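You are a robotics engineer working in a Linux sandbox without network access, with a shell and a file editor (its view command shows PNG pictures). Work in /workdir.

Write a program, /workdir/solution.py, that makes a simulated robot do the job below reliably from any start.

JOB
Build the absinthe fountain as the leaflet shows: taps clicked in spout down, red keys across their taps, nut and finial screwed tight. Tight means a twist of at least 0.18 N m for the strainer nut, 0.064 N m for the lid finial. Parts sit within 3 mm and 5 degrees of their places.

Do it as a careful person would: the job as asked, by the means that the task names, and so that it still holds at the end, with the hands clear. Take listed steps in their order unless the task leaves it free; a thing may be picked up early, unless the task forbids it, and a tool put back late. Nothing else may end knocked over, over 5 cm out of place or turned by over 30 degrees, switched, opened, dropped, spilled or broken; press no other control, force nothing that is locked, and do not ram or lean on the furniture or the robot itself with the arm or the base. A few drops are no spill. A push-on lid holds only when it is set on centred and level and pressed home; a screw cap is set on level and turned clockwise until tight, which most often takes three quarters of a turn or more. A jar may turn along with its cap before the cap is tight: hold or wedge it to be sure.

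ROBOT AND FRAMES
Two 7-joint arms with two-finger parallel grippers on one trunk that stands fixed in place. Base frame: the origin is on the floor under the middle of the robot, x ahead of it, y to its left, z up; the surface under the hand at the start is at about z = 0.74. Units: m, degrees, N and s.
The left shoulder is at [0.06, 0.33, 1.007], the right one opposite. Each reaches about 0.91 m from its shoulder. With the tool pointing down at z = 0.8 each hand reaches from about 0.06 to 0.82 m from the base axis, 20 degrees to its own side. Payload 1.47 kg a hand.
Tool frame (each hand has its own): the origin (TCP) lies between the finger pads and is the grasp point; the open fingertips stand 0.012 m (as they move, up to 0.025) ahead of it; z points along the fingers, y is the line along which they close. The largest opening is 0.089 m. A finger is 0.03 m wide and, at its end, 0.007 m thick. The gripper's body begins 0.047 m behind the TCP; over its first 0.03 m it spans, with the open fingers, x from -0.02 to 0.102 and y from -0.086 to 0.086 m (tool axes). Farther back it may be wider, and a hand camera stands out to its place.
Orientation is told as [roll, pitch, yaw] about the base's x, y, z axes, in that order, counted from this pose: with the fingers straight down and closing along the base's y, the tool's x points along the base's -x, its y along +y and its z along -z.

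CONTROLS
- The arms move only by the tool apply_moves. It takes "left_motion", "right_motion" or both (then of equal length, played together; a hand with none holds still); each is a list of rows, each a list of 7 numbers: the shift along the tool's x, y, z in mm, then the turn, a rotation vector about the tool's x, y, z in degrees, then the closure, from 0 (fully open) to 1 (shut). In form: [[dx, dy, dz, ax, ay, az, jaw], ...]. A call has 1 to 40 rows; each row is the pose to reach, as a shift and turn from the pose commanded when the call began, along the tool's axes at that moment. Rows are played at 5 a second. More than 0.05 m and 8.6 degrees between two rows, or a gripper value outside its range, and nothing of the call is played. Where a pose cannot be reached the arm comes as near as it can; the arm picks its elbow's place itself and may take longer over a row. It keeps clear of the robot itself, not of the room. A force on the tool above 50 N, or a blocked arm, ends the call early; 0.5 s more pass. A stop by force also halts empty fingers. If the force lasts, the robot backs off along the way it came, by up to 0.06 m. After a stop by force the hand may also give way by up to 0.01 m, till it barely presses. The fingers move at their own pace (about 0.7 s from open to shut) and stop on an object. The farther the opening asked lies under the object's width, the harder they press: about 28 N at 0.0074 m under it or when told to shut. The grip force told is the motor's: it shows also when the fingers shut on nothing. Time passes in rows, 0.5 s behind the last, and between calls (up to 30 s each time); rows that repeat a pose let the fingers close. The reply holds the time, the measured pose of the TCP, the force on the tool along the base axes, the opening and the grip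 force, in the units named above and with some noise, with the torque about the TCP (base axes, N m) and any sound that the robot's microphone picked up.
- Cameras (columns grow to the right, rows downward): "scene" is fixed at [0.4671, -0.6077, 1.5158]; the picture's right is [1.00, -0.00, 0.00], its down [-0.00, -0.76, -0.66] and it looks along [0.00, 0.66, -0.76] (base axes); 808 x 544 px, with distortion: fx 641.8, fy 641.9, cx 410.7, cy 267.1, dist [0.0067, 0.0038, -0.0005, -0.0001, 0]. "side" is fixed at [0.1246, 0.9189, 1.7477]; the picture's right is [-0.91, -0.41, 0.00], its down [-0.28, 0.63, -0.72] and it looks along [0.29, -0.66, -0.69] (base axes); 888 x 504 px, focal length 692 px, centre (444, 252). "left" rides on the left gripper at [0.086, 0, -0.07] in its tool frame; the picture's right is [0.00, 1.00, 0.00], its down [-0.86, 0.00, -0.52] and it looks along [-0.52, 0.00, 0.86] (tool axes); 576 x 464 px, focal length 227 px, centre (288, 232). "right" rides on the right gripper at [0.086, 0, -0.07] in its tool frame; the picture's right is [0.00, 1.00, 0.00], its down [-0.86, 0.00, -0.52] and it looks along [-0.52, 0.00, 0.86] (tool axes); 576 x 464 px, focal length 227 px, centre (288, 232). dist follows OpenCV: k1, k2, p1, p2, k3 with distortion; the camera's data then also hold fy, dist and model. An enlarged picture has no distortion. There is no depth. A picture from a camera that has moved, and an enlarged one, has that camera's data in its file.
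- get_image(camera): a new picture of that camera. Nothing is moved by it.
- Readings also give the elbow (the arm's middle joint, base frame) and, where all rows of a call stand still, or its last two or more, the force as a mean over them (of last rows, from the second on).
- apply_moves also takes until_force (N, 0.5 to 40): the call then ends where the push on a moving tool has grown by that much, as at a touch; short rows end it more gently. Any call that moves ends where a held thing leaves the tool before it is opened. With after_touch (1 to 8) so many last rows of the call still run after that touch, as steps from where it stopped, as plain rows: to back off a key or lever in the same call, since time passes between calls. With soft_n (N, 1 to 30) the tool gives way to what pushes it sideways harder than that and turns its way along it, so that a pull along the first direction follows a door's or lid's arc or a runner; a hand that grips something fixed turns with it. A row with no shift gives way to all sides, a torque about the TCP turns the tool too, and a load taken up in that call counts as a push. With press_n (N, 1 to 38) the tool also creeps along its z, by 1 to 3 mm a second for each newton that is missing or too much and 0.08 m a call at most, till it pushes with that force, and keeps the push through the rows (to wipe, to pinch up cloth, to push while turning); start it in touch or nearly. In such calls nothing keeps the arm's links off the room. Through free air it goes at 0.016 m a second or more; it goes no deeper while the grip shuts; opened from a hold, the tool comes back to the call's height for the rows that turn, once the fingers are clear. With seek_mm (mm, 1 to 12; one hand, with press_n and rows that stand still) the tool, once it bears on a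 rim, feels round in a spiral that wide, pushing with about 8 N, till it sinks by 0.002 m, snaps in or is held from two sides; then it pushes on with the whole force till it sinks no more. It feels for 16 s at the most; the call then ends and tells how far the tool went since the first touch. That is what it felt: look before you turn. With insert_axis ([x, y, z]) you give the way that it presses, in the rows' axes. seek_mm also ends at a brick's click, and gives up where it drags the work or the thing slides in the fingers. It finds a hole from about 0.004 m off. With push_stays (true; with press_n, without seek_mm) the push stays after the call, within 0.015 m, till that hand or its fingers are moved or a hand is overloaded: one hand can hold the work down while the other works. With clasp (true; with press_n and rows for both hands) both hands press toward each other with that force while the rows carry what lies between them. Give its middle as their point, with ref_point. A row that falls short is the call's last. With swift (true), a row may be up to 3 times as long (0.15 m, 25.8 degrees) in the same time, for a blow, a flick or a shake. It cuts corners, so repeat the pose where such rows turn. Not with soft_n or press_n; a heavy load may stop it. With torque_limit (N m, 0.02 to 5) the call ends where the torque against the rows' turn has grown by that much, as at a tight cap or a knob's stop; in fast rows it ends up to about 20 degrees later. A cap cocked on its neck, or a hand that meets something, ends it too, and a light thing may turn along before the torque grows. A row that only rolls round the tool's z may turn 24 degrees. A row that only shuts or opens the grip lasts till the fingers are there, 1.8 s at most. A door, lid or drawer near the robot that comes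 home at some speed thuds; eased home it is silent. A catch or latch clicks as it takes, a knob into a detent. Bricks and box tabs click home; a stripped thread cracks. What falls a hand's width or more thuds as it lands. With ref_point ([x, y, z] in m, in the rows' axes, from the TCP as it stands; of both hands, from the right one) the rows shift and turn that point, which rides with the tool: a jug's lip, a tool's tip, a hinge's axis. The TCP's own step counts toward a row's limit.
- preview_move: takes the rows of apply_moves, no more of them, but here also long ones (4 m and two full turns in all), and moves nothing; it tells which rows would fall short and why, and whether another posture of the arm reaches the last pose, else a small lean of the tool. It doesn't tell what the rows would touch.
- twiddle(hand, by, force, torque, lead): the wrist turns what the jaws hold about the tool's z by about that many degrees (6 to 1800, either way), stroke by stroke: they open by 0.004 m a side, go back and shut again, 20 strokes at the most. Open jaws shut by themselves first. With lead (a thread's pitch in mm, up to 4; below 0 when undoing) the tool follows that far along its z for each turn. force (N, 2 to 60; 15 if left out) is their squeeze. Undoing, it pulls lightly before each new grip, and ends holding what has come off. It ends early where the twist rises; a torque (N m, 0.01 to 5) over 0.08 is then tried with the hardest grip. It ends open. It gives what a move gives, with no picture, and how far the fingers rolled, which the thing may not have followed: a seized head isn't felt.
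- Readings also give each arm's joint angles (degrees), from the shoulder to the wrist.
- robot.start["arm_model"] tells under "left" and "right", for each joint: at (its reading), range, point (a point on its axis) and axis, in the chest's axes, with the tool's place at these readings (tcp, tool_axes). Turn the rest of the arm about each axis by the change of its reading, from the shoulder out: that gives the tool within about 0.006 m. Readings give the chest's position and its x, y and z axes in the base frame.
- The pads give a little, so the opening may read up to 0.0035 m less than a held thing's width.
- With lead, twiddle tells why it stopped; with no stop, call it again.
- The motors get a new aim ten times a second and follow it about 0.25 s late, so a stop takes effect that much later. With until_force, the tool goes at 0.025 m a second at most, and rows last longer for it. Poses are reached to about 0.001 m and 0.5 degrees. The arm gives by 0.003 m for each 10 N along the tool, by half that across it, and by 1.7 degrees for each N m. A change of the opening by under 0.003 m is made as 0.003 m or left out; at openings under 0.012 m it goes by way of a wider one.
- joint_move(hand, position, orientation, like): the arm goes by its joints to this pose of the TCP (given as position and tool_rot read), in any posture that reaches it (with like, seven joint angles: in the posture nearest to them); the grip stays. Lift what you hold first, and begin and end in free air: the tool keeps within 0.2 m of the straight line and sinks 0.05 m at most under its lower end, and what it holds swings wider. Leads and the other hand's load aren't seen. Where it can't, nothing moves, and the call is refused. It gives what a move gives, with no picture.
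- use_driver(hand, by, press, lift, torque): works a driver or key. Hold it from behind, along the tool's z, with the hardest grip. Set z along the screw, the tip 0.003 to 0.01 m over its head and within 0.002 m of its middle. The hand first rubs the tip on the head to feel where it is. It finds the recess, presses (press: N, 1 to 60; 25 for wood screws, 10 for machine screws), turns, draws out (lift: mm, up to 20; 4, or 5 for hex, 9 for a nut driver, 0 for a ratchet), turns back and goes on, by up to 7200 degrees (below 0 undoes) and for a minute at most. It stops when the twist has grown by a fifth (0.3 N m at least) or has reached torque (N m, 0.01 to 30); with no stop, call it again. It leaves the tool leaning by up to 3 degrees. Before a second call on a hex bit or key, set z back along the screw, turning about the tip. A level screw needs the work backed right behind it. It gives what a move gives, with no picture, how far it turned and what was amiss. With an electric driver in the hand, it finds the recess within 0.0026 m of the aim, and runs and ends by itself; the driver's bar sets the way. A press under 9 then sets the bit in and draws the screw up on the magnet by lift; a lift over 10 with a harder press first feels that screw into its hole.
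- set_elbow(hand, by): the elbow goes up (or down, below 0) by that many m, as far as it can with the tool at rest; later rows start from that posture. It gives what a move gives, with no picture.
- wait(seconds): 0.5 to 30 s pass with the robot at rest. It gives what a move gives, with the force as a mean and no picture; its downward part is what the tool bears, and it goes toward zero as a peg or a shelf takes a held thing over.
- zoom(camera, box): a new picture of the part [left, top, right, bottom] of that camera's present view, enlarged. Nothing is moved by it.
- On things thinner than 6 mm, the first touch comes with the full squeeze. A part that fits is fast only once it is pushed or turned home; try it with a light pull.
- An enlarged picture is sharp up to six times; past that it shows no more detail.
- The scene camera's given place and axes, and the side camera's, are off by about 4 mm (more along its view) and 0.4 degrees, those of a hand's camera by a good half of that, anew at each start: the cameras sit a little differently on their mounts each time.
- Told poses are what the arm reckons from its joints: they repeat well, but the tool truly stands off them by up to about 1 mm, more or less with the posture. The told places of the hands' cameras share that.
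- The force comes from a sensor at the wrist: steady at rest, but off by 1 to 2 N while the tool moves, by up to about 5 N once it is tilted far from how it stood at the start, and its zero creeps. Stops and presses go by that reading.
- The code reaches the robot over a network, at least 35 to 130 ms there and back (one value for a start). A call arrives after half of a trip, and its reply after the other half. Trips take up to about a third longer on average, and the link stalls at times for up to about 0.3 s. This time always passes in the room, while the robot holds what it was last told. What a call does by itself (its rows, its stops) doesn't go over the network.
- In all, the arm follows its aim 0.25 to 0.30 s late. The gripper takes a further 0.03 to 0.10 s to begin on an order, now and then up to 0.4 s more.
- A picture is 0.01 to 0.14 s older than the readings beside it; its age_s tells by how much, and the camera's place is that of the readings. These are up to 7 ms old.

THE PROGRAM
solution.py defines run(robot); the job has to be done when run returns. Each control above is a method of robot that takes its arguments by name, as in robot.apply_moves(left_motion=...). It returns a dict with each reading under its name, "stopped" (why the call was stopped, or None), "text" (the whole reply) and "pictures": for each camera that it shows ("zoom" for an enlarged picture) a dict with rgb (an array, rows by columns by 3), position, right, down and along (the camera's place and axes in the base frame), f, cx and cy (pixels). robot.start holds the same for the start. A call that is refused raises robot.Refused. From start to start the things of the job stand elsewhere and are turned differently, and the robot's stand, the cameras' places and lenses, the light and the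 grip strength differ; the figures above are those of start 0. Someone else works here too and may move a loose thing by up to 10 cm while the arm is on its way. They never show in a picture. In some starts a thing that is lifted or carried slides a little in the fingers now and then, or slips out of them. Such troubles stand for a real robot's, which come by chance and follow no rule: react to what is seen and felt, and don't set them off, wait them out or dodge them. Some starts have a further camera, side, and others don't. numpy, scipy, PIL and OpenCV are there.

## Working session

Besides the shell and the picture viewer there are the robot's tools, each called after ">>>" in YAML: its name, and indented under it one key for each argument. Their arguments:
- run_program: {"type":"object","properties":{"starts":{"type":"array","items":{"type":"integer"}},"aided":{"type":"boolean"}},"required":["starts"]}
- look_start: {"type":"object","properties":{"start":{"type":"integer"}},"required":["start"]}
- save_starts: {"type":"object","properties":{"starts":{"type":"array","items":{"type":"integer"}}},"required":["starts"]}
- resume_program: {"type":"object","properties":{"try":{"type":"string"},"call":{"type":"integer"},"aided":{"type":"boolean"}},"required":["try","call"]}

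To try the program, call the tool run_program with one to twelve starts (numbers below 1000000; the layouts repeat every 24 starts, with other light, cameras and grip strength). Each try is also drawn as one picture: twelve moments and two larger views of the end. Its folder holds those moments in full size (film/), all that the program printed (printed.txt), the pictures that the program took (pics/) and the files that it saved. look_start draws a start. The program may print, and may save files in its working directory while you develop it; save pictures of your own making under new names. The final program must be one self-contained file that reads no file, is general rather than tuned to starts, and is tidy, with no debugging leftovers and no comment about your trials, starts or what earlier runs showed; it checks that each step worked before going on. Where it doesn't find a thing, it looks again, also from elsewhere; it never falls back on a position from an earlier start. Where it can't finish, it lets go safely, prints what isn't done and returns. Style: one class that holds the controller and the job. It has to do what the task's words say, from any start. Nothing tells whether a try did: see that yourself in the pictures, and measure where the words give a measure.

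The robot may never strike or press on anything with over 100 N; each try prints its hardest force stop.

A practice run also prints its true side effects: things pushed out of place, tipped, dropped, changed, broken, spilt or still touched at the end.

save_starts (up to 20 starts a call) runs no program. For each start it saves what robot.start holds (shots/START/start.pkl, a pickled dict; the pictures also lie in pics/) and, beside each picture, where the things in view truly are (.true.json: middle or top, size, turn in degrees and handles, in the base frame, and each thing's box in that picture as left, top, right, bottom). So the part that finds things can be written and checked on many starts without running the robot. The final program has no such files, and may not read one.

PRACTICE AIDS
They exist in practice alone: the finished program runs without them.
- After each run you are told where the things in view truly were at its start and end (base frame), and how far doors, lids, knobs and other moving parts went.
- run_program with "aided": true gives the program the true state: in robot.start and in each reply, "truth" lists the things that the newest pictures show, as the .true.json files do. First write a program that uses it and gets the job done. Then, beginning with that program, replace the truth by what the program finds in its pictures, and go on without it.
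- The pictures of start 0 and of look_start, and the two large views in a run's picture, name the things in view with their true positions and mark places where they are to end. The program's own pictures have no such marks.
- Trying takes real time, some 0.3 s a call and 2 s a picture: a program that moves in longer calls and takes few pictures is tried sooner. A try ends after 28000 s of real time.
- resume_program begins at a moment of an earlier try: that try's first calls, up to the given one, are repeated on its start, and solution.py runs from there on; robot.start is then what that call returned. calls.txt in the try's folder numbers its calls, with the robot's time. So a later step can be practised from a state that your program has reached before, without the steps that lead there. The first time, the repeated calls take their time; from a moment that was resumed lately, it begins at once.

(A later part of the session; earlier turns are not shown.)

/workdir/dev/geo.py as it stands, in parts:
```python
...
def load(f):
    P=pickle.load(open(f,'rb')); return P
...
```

>>> run_program:
  starts: [0,1,2,3,4,5,6,7]

```text
start 0: the program ran to its end; ended at 23 s after 20 calls; force stops 0; side effects: none; picture: runs/037_start0/film.png
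truly, at the start (base frame, m): stem sleeve middle [0.747, 0.102, 0.79], turned -127.0 degrees; tap hub middle [0.734, -0.205, 0.755], turned 86.0 degrees; tap key middle [0.484, -0.231, 0.756], turned -24.0 degrees; tap key middle [0.375, -0.135, 0.756], turned 171.0 degrees; tap key middle [0.716, 0.025, 0.756], turned 16.0 degrees; tap key middle [0.496, 0.023, 0.756], turned -84.0 degrees; bowl seal middle [0.542, -0.246, 0.744], turned -179.0 degrees; fountain bowl middle [0.7, 0.233, 0.782], turned -132.0 degrees; fountain lid middle [0.547, 0.33, 0.765], turned 90.0 degrees; drip tap middle [0.418, 0.281, 0.761], turned -84.0 degrees; drip tap middle [0.424, 0.229, 0.761], turned -84.0 degrees; drip tap middle [0.429, 0.177, 0.761], turned -84.0 degrees; drip tap middle [0.434, 0.126, 0.761], turned -84.0 degrees; strainer nut middle [0.523, -0.067, 0.752], turned -173.0 degrees; lid finial middle [0.653, -0.169, 0.751], turned 165.0 degrees; tap holder middle [0.432, 0.204, 0.748], turned -84.0 degrees
truly, at the end (base frame, m): stem sleeve middle [0.747, 0.102, 0.79], turned -127.0 degrees; tap hub middle [0.734, -0.205, 0.755], turned 86.0 degrees; tap key middle [0.484, -0.231, 0.756], turned -24.0 degrees; tap key middle [0.375, -0.135, 0.756], turned 171.0 degrees; tap key middle [0.716, 0.025, 0.756], turned 16.0 degrees; tap key middle [0.496, 0.023, 0.756], turned -84.0 degrees; bowl seal middle [0.542, -0.246, 0.744], turned -179.0 degrees; fountain bowl middle [0.7, 0.233, 0.782], turned -132.0 degrees; fountain lid middle [0.547, 0.33, 0.765], turned 90.0 degrees; drip tap middle [0.418, 0.281, 0.761], turned -84.0 degrees; drip tap middle [0.424, 0.229, 0.761], turned -84.0 degrees; drip tap middle [0.429, 0.177, 0.761], turned -84.0 degrees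; drip tap middle [0.434, 0.126, 0.761], turned -84.0 degrees; strainer nut middle [0.523, -0.067, 0.752], turned -173.0 degrees; lid finial middle [0.653, -0.169, 0.751], turned 165.0 degrees; carrying post middle [0.42, 0.485, 0.825], turned 90.0 degrees
clock 23.3 real 19.431324005126953

start 1: the program ran to its end; ended at 24 s after 20 calls; force stops 0; side effects: none; picture: runs/037_start1/film.png
truly, at the start (base frame, m): stem sleeve middle [0.758, -0.152, 0.79], turned -146.0 degrees; tap hub middle [0.515, -0.19, 0.755], turned 87.0 degrees; tap key middle [0.365, -0.269, 0.756], turned -74.0 degrees; tap key middle [0.474, -0.392, 0.756], turned -118.0 degrees; tap key middle [0.525, -0.257, 0.756], turned 75.0 degrees; tap key middle [0.661, -0.167, 0.756], turned -70.0 degrees; bowl seal middle [0.572, -0.321, 0.744], turned 132.0 degrees; fountain bowl middle [0.625, 0.091, 0.782], turned 80.0 degrees; fountain lid middle [0.631, 0.269, 0.765], turned 161.0 degrees; drip tap middle [0.418, 0.15, 0.761], turned -89.0 degrees; drip tap middle [0.419, 0.098, 0.761], turned -89.0 degrees; drip tap middle [0.419, 0.046, 0.761], turned -89.0 degrees; drip tap middle [0.42, -0.006, 0.761], turned -89.0 degrees; strainer nut middle [0.768, -0.081, 0.752], turned 64.0 degrees; lid finial middle [0.684, -0.259, 0.751], turned -122.0 degrees; tap holder middle [0.425, 0.072, 0.748], turned -89.0 degrees
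truly, at the end (base frame, m): stem sleeve middle [0.758, -0.152, 0.79], turned -146.0 degrees; tap hub middle [0.515, -0.19, 0.755], turned 87.0 degrees; tap key middle [0.365, -0.269, 0.756], turned -74.0 degrees; tap key middle [0.474, -0.392, 0.756], turned -118.0 degrees; tap key middle [0.525, -0.257, 0.756], turned 75.0 degrees; tap key middle [0.661, -0.167, 0.756], turned -70.0 degrees; bowl seal middle [0.572, -0.321, 0.744], turned 132.0 degrees; fountain bowl middle [0.625, 0.091, 0.782], turned 80.0 degrees; fountain lid middle [0.631, 0.269, 0.765], turned 161.0 degrees; drip tap middle [0.418, 0.15, 0.761], turned -89.0 degrees; drip tap middle [0.419, 0.098, 0.761], turned -89.0 degrees; drip tap middle [0.419, 0.046, 0.761], turned -89.0 degrees; drip tap middle [0.42, -0.006, 0.761], turned -89.0 degrees; strainer nut middle [0.768, -0.081, 0.752], turned 64.0 degrees; lid finial middle [0.684, -0.259, 0.751], turned -122.0 degrees; carrying post middle [0.42, 0.385, 0.825], turned 90.0 degrees
clock 23.5 real 21.417362689971924

start 2: the program ran to its end; ended at 23 s after 20 calls; force stops 0; side effects: none; picture: runs/037_start2/film.png
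truly, at the start (base frame, m): stem sleeve middle [0.806, -0.034, 0.79], turned 6.0 degrees; tap hub middle [0.645, -0.215, 0.755], turned -131.0 degrees; tap key middle [0.646, -0.287, 0.756], turned 138.0 degrees; tap key middle [0.514, -0.349, 0.756], turned 62.0 degrees; tap key middle [0.788, -0.09, 0.756], turned 0.0 degrees; tap key middle [0.425, -0.217, 0.756], turned 164.0 degrees; bowl seal middle [0.77, -0.292, 0.744], turned -82.0 degrees; fountain bowl middle [0.734, 0.113, 0.782], turned -141.0 degrees; fountain lid middle [0.683, 0.269, 0.765], turned -89.0 degrees; drip tap middle [0.469, 0.175, 0.761], turned -81.0 degrees; drip tap middle [0.477, 0.123, 0.761], turned -81.0 degrees; drip tap middle [0.485, 0.072, 0.761], turned -81.0 degrees; drip tap middle [0.492, 0.02, 0.761], turned -81.0 degrees; strainer nut middle [0.545, -0.157, 0.752], turned -152.0 degrees; lid finial middle [0.731, -0.218, 0.751], turned -39.0 degrees; key holder middle [0.47, -0.195, 0.748], turned -90.0 degrees
truly, at the end (base frame, m): stem sleeve middle [0.806, -0.034, 0.79], turned 6.0 degrees; tap hub middle [0.645, -0.215, 0.755], turned -131.0 degrees; tap key middle [0.646, -0.287, 0.756], turned 138.0 degrees; tap key middle [0.514, -0.349, 0.756], turned 62.0 degrees; tap key middle [0.788, -0.09, 0.756], turned 0.0 degrees; tap key middle [0.425, -0.217, 0.756], turned 164.0 degrees; bowl seal middle [0.77, -0.292, 0.744], turned -82.0 degrees; fountain bowl middle [0.734, 0.113, 0.782], turned -141.0 degrees; fountain lid middle [0.683, 0.269, 0.765], turned -89.0 degrees; drip tap middle [0.469, 0.175, 0.761], turned -81.0 degrees; drip tap middle [0.477, 0.123, 0.761], turned -81.0 degrees; drip tap middle [0.485, 0.072, 0.761], turned -81.0 degrees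; drip tap middle [0.492, 0.02, 0.761], turned -81.0 degrees; strainer nut middle [0.545, -0.157, 0.752], turned -152.0 degrees; lid finial middle [0.731, -0.218, 0.751], turned -39.0 degrees; carrying post middle [0.47, 0.385, 0.825], turned 90.0 degrees
clock 22.6 real 18.464942693710327

start 3: the program ran to its end; ended at 22 s after 20 calls; force stops 0; side effects: none; picture: runs/037_start3/film.png
truly, at the start (base frame, m): stem sleeve middle [0.698, 0.091, 0.79], turned 7.0 degrees; tap hub middle [0.724, -0.171, 0.755], turned 164.0 degrees; tap key middle [0.376, -0.33, 0.756], turned 42.0 degrees; tap key middle [0.469, -0.325, 0.756], turned 162.0 degrees; tap key middle [0.5, -0.055, 0.756], turned 6.0 degrees; tap key middle [0.471, -0.204, 0.756], turned -47.0 degrees; bowl seal middle [0.769, -0.275, 0.744], turned 27.0 degrees; fountain bowl middle [0.71, 0.189, 0.782], turned 90.0 degrees; fountain lid middle [0.567, 0.194, 0.765], turned 78.0 degrees; drip tap middle [0.412, 0.195, 0.761], turned -86.0 degrees; drip tap middle [0.416, 0.143, 0.761], turned -86.0 degrees; drip tap middle [0.42, 0.091, 0.761], turned -86.0 degrees; drip tap middle [0.423, 0.04, 0.761], turned -86.0 degrees; strainer nut middle [0.578, -0.238, 0.752], turned -43.0 degrees; lid finial middle [0.494, -0.15, 0.751], turned 78.0 degrees; tap holder middle [0.424, 0.118, 0.748], turned -86.0 degrees
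truly, at the end (base frame, m): stem sleeve middle [0.698, 0.091, 0.79], turned 7.0 degrees; tap hub middle [0.724, -0.171, 0.755], turned 164.0 degrees; tap key middle [0.376, -0.33, 0.756], turned 42.0 degrees; tap key middle [0.469, -0.325, 0.756], turned 162.0 degrees; tap key middle [0.5, -0.055, 0.756], turned 6.0 degrees; tap key middle [0.471, -0.204, 0.756], turned -47.0 degrees; bowl seal middle [0.769, -0.275, 0.744], turned 27.0 degrees; fountain bowl middle [0.71, 0.189, 0.782], turned 90.0 degrees; fountain lid middle [0.567, 0.194, 0.765], turned 78.0 degrees; drip tap middle [0.412, 0.195, 0.761], turned -86.0 degrees; drip tap middle [0.416, 0.143, 0.761], turned -86.0 degrees; drip tap middle [0.42, 0.091, 0.761], turned -86.0 degrees; drip tap middle [0.423, 0.04, 0.761], turned -86.0 degrees; strainer nut middle [0.578, -0.238, 0.752], turned -43.0 degrees; lid finial middle [0.494, -0.15, 0.751], turned 78.0 degrees; carrying post middle [0.42, 0.435, 0.825], turned 90.0 degrees
clock 21.7 real 20.027920722961426

start 4: the program ran to its end; ended at 24 s after 20 calls; force stops 0; side effects: none; picture: runs/037_start4/film.png
truly, at the start (base frame, m): stem sleeve middle [0.755, 0.083, 0.79], turned 53.0 degrees; tap hub middle [0.715, -0.256, 0.755], turned 108.0 degrees; tap key middle [0.557, -0.11, 0.756], turned -80.0 degrees; tap key middle [0.504, 0.089, 0.756], turned 47.0 degrees; tap key middle [0.691, -0.129, 0.756], turned 142.0 degrees; tap key middle [0.49, -0.132, 0.756], turned 76.0 degrees; bowl seal middle [0.584, -0.183, 0.744], turned -6.0 degrees; fountain bowl middle [0.682, 0.237, 0.782], turned 176.0 degrees; fountain lid middle [0.545, 0.344, 0.765], turned 89.0 degrees; drip tap middle [0.439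, 0.303, 0.761], turned -90.0 degrees; drip tap middle [0.439, 0.251, 0.761], turned -90.0 degrees; drip tap middle [0.439, 0.199, 0.761], turned -90.0 degrees; drip tap middle [0.439, 0.147, 0.761], turned -90.0 degrees; strainer nut middle [0.717, -0.046, 0.752], turned 38.0 degrees; lid finial middle [0.658, -0.072, 0.751], turned 2.0 degrees; tap holder middle [0.445, 0.225, 0.748], turned -90.0 degrees
truly, at the end (base frame, m): stem sleeve middle [0.755, 0.083, 0.79], turned 53.0 degrees; tap hub middle [0.715, -0.256, 0.755], turned 108.0 degrees; tap key middle [0.557, -0.11, 0.756], turned -80.0 degrees; tap key middle [0.504, 0.089, 0.756], turned 47.0 degrees; tap key middle [0.691, -0.129, 0.756], turned 142.0 degrees; tap key middle [0.49, -0.132, 0.756], turned 76.0 degrees; bowl seal middle [0.584, -0.183, 0.744], turned -6.0 degrees; fountain bowl middle [0.682, 0.237, 0.782], turned 176.0 degrees; fountain lid middle [0.545, 0.344, 0.765], turned 89.0 degrees; drip tap middle [0.439, 0.303, 0.761], turned -90.0 degrees; drip tap middle [0.439, 0.251, 0.761], turned -90.0 degrees; drip tap middle [0.439, 0.199, 0.761], turned -90.0 degrees; drip tap middle [0.439, 0.147, 0.761], turned -90.0 degrees; strainer nut middle [0.717, -0.046, 0.752], turned 38.0 degrees; lid finial middle [0.658, -0.072, 0.751], turned 2.0 degrees; carrying post middle [0.42, 0.535, 0.825], turned 90.0 degrees
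clock 23.8 real 21.361300945281982

start 5: the program ran to its end; ended at 24 s after 20 calls; force stops 0; side effects: none; picture: runs/037_start5/film.png
truly, at the start (base frame, m): stem sleeve middle [0.673, -0.183, 0.79], turned 62.0 degrees; tap hub middle [0.597, -0.207, 0.755], turned -15.0 degrees; tap key middle [0.494, -0.158, 0.756], turned 42.0 degrees; tap key middle [0.48, -0.241, 0.756], turned 44.0 degrees; tap key middle [0.552, 0.034, 0.756], turned 92.0 degrees; tap key middle [0.731, -0.113, 0.756], turned -43.0 degrees; bowl seal middle [0.697, -0.291, 0.744], turned 127.0 degrees; fountain bowl middle [0.671, 0.088, 0.782], turned 2.0 degrees; fountain lid middle [0.645, 0.223, 0.765], turned -92.0 degrees; drip tap middle [0.416, 0.201, 0.761], turned -84.0 degrees; drip tap middle [0.422, 0.149, 0.761], turned -84.0 degrees; drip tap middle [0.427, 0.098, 0.761], turned -84.0 degrees; drip tap middle [0.433, 0.046, 0.761], turned -84.0 degrees; strainer nut middle [0.408, -0.358, 0.752], turned -116.0 degrees; lid finial middle [0.731, -0.036, 0.751], turned -169.0 degrees; tap holder middle [0.43, 0.124, 0.748], turned -84.0 degrees
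truly, at the end (base frame, m): stem sleeve middle [0.673, -0.183, 0.79], turned 62.0 degrees; tap hub middle [0.597, -0.207, 0.755], turned -15.0 degrees; tap key middle [0.494, -0.158, 0.756], turned 42.0 degrees; tap key middle [0.48, -0.241, 0.756], turned 44.0 degrees; tap key middle [0.552, 0.034, 0.756], turned 92.0 degrees; tap key middle [0.731, -0.113, 0.756], turned -43.0 degrees; bowl seal middle [0.697, -0.291, 0.744], turned 127.0 degrees; fountain bowl middle [0.671, 0.088, 0.782], turned 2.0 degrees; fountain lid middle [0.645, 0.223, 0.765], turned -92.0 degrees; drip tap middle [0.416, 0.201, 0.761], turned -84.0 degrees; drip tap middle [0.422, 0.149, 0.761], turned -84.0 degrees; drip tap middle [0.427, 0.098, 0.761], turned -84.0 degrees; drip tap middle [0.433, 0.046, 0.761], turned -84.0 degrees; strainer nut middle [0.408, -0.358, 0.752], turned -116.0 degrees; lid finial middle [0.731, -0.036, 0.751], turned -169.0 degrees; carrying post middle [0.42, 0.385, 0.825], turned 90.0 degrees
clock 24.1 real 21.560107231140137

start 6: the program ran to its end; ended at 21 s after 20 calls; force stops 0; side effects: none; picture: runs/037_start6/film.png
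truly, at the start (base frame, m): stem sleeve middle [0.59, -0.311, 0.79], turned 42.0 degrees; tap hub middle [0.655, 0.103, 0.755], turned 155.0 degrees; tap key middle [0.787, -0.214, 0.756], turned -76.0 degrees; tap key middle [0.808, -0.323, 0.756], turned 28.0 degrees; tap key middle [0.526, -0.314, 0.762], turned 166.0 degrees; tap key middle [0.847, -0.221, 0.756], turned -85.0 degrees; bowl seal middle [0.605, -0.133, 0.744], turned 141.0 degrees; fountain bowl middle [0.813, 0.167, 0.782], turned -122.0 degrees; fountain lid middle [0.65, 0.278, 0.765], turned -98.0 degrees; drip tap middle [0.516, 0.16, 0.761], turned -81.0 degrees; drip tap middle [0.524, 0.108, 0.761], turned -81.0 degrees; drip tap middle [0.533, 0.057, 0.761], turned -81.0 degrees; drip tap middle [0.541, 0.006, 0.761], turned -81.0 degrees; strainer nut middle [0.678, -0.211, 0.752], turned 159.0 degrees; lid finial middle [0.68, -0.266, 0.751], turned 140.0 degrees; key holder middle [0.529, -0.233, 0.748], turned -92.0 degrees
truly, at the end (base frame, m): stem sleeve middle [0.59, -0.311, 0.79], turned 42.0 degrees; tap hub middle [0.655, 0.103, 0.755], turned 155.0 degrees; tap key middle [0.787, -0.214, 0.756], turned -76.0 degrees; tap key middle [0.808, -0.323, 0.756], turned 28.0 degrees; tap key middle [0.526, -0.314, 0.762], turned 166.0 degrees; tap key middle [0.847, -0.221, 0.756], turned -85.0 degrees; bowl seal middle [0.605, -0.133, 0.744], turned 141.0 degrees; fountain bowl middle [0.813, 0.167, 0.782], turned -122.0 degrees; fountain lid middle [0.65, 0.278, 0.765], turned -98.0 degrees; drip tap middle [0.516, 0.16, 0.761], turned -81.0 degrees; drip tap middle [0.524, 0.108, 0.761], turned -81.0 degrees; drip tap middle [0.533, 0.057, 0.761], turned -81.0 degrees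; drip tap middle [0.541, 0.006, 0.761], turned -81.0 degrees; strainer nut middle [0.678, -0.211, 0.752], turned 159.0 degrees; lid finial middle [0.68, -0.266, 0.751], turned 140.0 degrees; carrying post middle [0.52, 0.385, 0.825], turned 90.0 degrees
clock 21.3 real 17.90646719932556

start 7: the program ran to its end; ended at 23 s after 20 calls; force stops 0; side effects: none; picture: runs/037_start7/film.png
truly, at the start (base frame, m): stem sleeve middle [0.774, -0.115, 0.79], turned 165.0 degrees; tap hub middle [0.696, -0.055, 0.755], turned 29.0 degrees; tap key middle [0.412, 0.097, 0.756], turned 114.0 degrees; tap key middle [0.627, -0.094, 0.756], turned -21.0 degrees; tap key middle [0.599, -0.156, 0.756], turned -95.0 degrees; tap key middle [0.751, -0.229, 0.756], turned -23.0 degrees; bowl seal middle [0.648, -0.158, 0.744], turned -86.0 degrees; fountain bowl middle [0.762, 0.249, 0.782], turned -130.0 degrees; fountain lid middle [0.569, 0.408, 0.765], turned -15.0 degrees; drip tap middle [0.477, 0.277, 0.761], turned -84.0 degrees; drip tap middle [0.482, 0.226, 0.761], turned -84.0 degrees; drip tap middle [0.488, 0.174, 0.761], turned -84.0 degrees; drip tap middle [0.494, 0.122, 0.761], turned -84.0 degrees; strainer nut middle [0.883, -0.2, 0.752], turned -114.0 degrees; lid finial middle [0.418, -0.003, 0.751], turned -98.0 degrees; tap holder middle [0.491, 0.2, 0.748], turned -84.0 degrees
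truly, at the end (base frame, m): stem sleeve middle [0.774, -0.115, 0.79], turned 165.0 degrees; tap hub middle [0.696, -0.055, 0.755], turned 29.0 degrees; tap key middle [0.412, 0.097, 0.756], turned 114.0 degrees; tap key middle [0.627, -0.094, 0.756], turned -21.0 degrees; tap key middle [0.599, -0.156, 0.756], turned -95.0 degrees; tap key middle [0.751, -0.229, 0.756], turned -23.0 degrees; bowl seal middle [0.648, -0.158, 0.744], turned -86.0 degrees; fountain bowl middle [0.762, 0.249, 0.782], turned -130.0 degrees; fountain lid middle [0.569, 0.408, 0.765], turned -15.0 degrees; drip tap middle [0.477, 0.277, 0.761], turned -84.0 degrees; drip tap middle [0.482, 0.226, 0.761], turned -84.0 degrees; drip tap middle [0.488, 0.174, 0.761], turned -84.0 degrees; drip tap middle [0.494, 0.122, 0.761], turned -84.0 degrees; strainer nut middle [0.883, -0.2, 0.752], turned -114.0 degrees; lid finial middle [0.418, -0.003, 0.751], turned -98.0 degrees; carrying post middle [0.47, 0.535, 0.825], turned 90.0 degrees
clock 22.5 real 18.531392574310303
```

```bash
cd /workdir; ls runs | tail -9; cat runs/037*/printed.txt runs/044*/printed.txt
```

```text
036_start0
037_start0
037_start1
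037_start2
037_start3
037_start4
037_start5
037_start6
037_start7
clock 23.3 real 19.431324005126953
clock 23.5 real 21.417362689971924
clock 22.6 real 18.464942693710327
clock 21.7 real 20.027920722961426
clock 23.8 real 21.361300945281982
clock 24.1 real 21.560107231140137
clock 21.3 real 17.90646719932556
clock 22.5 real 18.531392574310303cat: 'runs/044*/printed.txt': No such file or directory
```

```bash
cd /workdir; cat > dev/show.py <<'EOF'
import sys,pickle,cv2,numpy as np
def sheet(ims,out,cols,sc,names=None):
    W,H=int(ims[0].shape[1]*sc),int(ims[0].shape[0]*sc); o=[]
    for n,i in enumerate(ims):
        if i.ndim==2: i=np.dstack([i]*3)
        k=min(W/i.shape[1],H/i.shape[0]); i=cv2.resize(np.ascontiguousarray(i),(int(i.shape[1]*k),int(i.shape[0]*k)),interpolation=cv2.INTER_AREA)
        c=np.zeros((H,W,3),np.uint8); c[:i.shape[0],:i.shape[1]]=i
        if names: cv2.putText(c,str(names[n]),(3,12),0,0.42,(255,255,0),1)
        o.append(c)
    while len(o)%cols: o.append(np.zeros((H,W,3),np.uint8))
    cv2.imwrite(out,np.vstack([np.hstack(o[i:i+cols]) for i in range(0,len(o),cols)])[...,::-1])
if __name__=='__main__':
    fs=sys.argv[4:]
    sheet([pickle.load(open(f,'rb'))['rgb'] for f in fs],sys.argv[1],int(sys.argv[2]),float(sys.argv[3]),[f.split('/')[-2][4:]+' '+f.split('/')[-1][:-4] for f in fs])
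EOF
python3 dev/show.py tmp/s1.png 3 1 runs/037_start4/x_s{l,r}{0,1,2}.pkl; python3 dev/show.py tmp/s2.png 4 0.6 runs/037_start{0,1,2,3,4,5}/x_fl{0,1}.pkl; python3 -c "
import pickle;P=pickle.load(open('runs/037_start4/x_sl0.pkl','rb'));print({k:v for k,v in P.items() if k not in('rgb','read')})
P=pickle.load(open('runs/037_start4/x_fl0.pkl','rb'));print({k:v for k,v in P.items() if k not in('rgb',)})"
```

```text
{'position': array([0.4807, 0.2494, 1.0999]), 'right': array([-0.1899, -0.9818, -0.001 ]), 'down': array([-9.818e-01,  1.899e-01,  5.000e-04]), 'along': array([-4.e-04,  1.e-03, -1.e+00]), 'f': 227.1, 'cx': 288.0, 'cy': 232.0, 'age_s': 0.03, 'cam': 'left', 'box': [0, 0, 576, 464]}
{'position': array([0.7404, 0.249 , 1.1   ]), 'right': array([-0.118 , -0.993 , -0.0043]), 'down': array([-0.993 ,  0.118 ,  0.0022]), 'along': array([-0.0016,  0.0045, -1.    ]), 'f': 1086.5, 'cx': 661.1, 'cy': -86.1, 'age_s': 0.029, 'read': {'stopped': None, 'clock': 10.8, 'left_position': [0.7033, 0.2543, 0.9955], 'left_tool_rot': [-0.2, 30.9, 173.2], 'left_ft_force': [0.0, -0.1, -0.1], 'left_moment': [0.02, 0.0, 0.02], 'left_grip_width': 0.0888, 'left_grip_force': 0.0, 'left_joint angles': [7.8, 14.1, -1.1, 106.9, 0.3, 28.1, -0.2], 'left_elbow': [0.181, 0.314, 1.2781], 'right_position': [0.3596, -0.4801, 1.0999], 'right_tool_rot': [0.1, 9.9, 160.0], 'right_ft_force': [-0.2, 0.1, 0.1], 'right_moment': [-0.03, -0.03, -0.01], 'right_grip_width': 0.0888, 'right_grip_force': 0.1, 'right_joint angles': [-23.4, -35.9, -2.8, 129.6, -0.7, 76.4, -5.7], 'right_elbow': [-0.0589, -0.281, 1.275], 'chest position': [0.0001, 0.0, 1.007], 'chest axes': [[1.0, -0.0001, 0.0], [0.0001, 1.0, 0.0], [0.0, 0.0, 1.0]]}, 'cam': 'left', 'box': [150, 250, 270, 347]}
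```

View /workdir/tmp/s1.png

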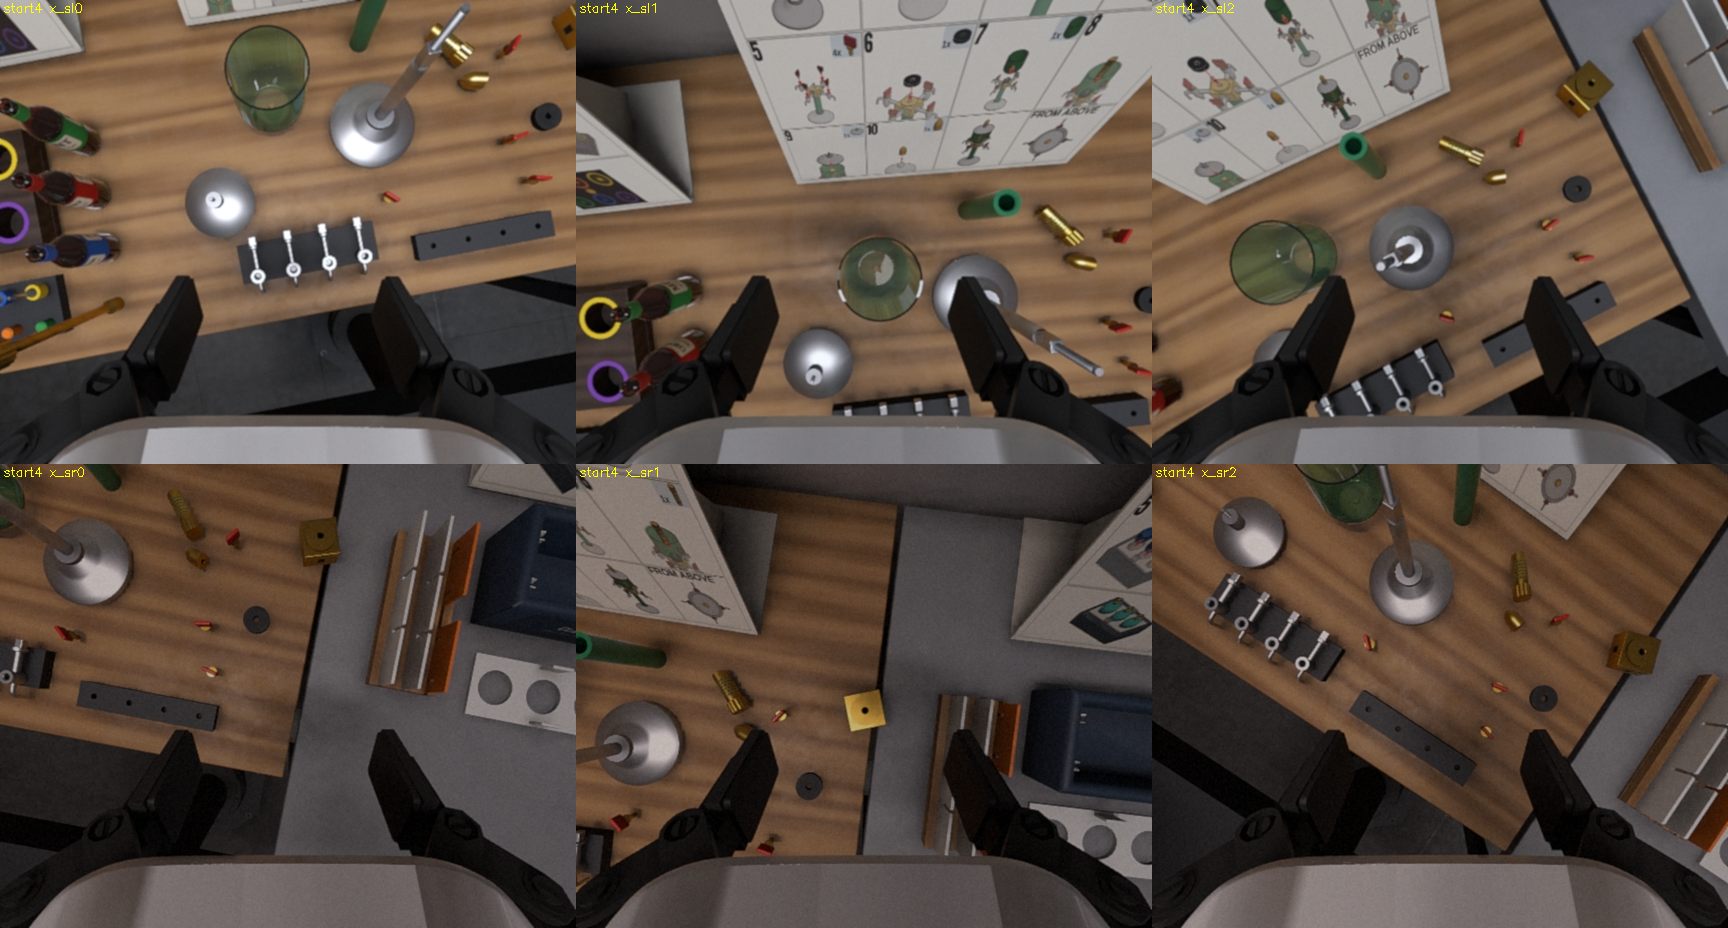

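View /workdir/tmp/s2.png

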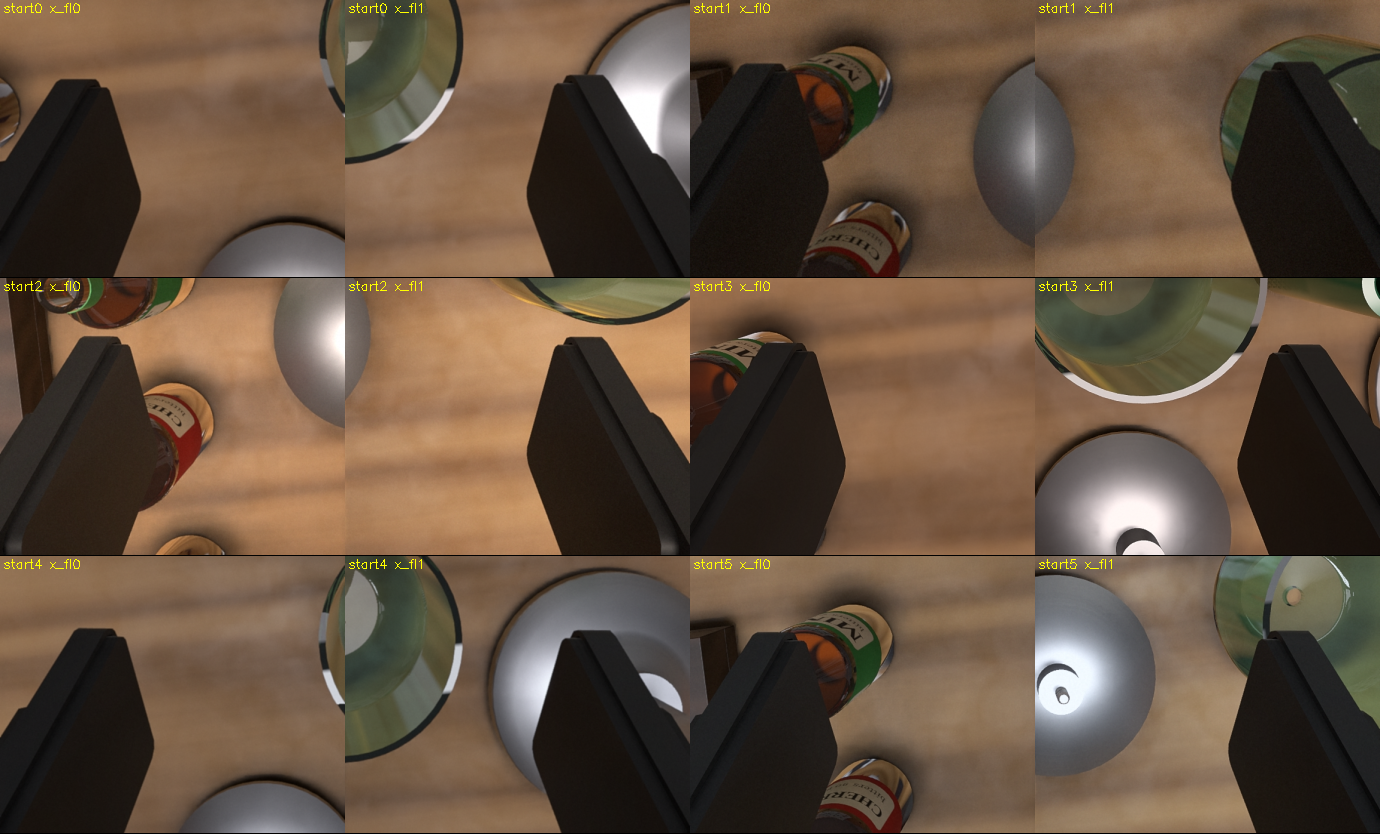

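```bash
cd /workdir; python3 dev/show.py tmp/s1.png 3 1 runs/006_start0/x_{hand0,hand1,hand2,hand3,hand4,own0,own1,own2,f0}.pkl; cat dev/e3.py | head -40
```

```text
def run(robot):
    x=X(robot)
    F=np.array([0.627,0.034,0.74])
    # hand seen from the side by the other hand
    x.go('left',([0.45,0.2,1.1],rpy(0,0,0)))
    Q=rpy(0,-59,90)
    x.go('right',([0.45,-0.2,1.1],rpy(0,-30,45)),(x.aim('right',[0.45,0.2,1.17],0.4,Q),Q))
    x.pic('right','hand0',[0.45,0.2,1.17],0.2)
    x.go('left',(None,rpy(0,0,-90)))
    x.pic('right','hand1',[0.45,0.2,1.17],0.2)
    x.pic('right','hand2',[0.45,0.2,1.12],0.1)
    x.pic('left','own0')
    x.grip('left',0.03)
    x.pic('right','hand3',[0.45,0.2,1.12],0.1)
    x.pic('left','own1')
    x.grip('left',0.0)
    x.pic('right','hand4',[0.45,0.2,1.12],0.1)
    x.pic('left','own2')
    x.go('right',([0.45,-0.2,1.1],rpy(0,-30,45)),([0.42,-0.25,1.1],rpy(0,0,0)))
    x.go('left',([0.55,0.034,1.0],rpy(0,0,0)),([0.53,0.034,0.775],None))
    x.pic('scene','f0',F,0.15)
    x.go('left',([0.60,0.034,0.775],None),until_force=8,step=0.004)
    x.pic('scene','f1',F,0.15)
    x.go('left',([0.53,0.034,0.775],None),([0.5,0.034,1.0],None))
```

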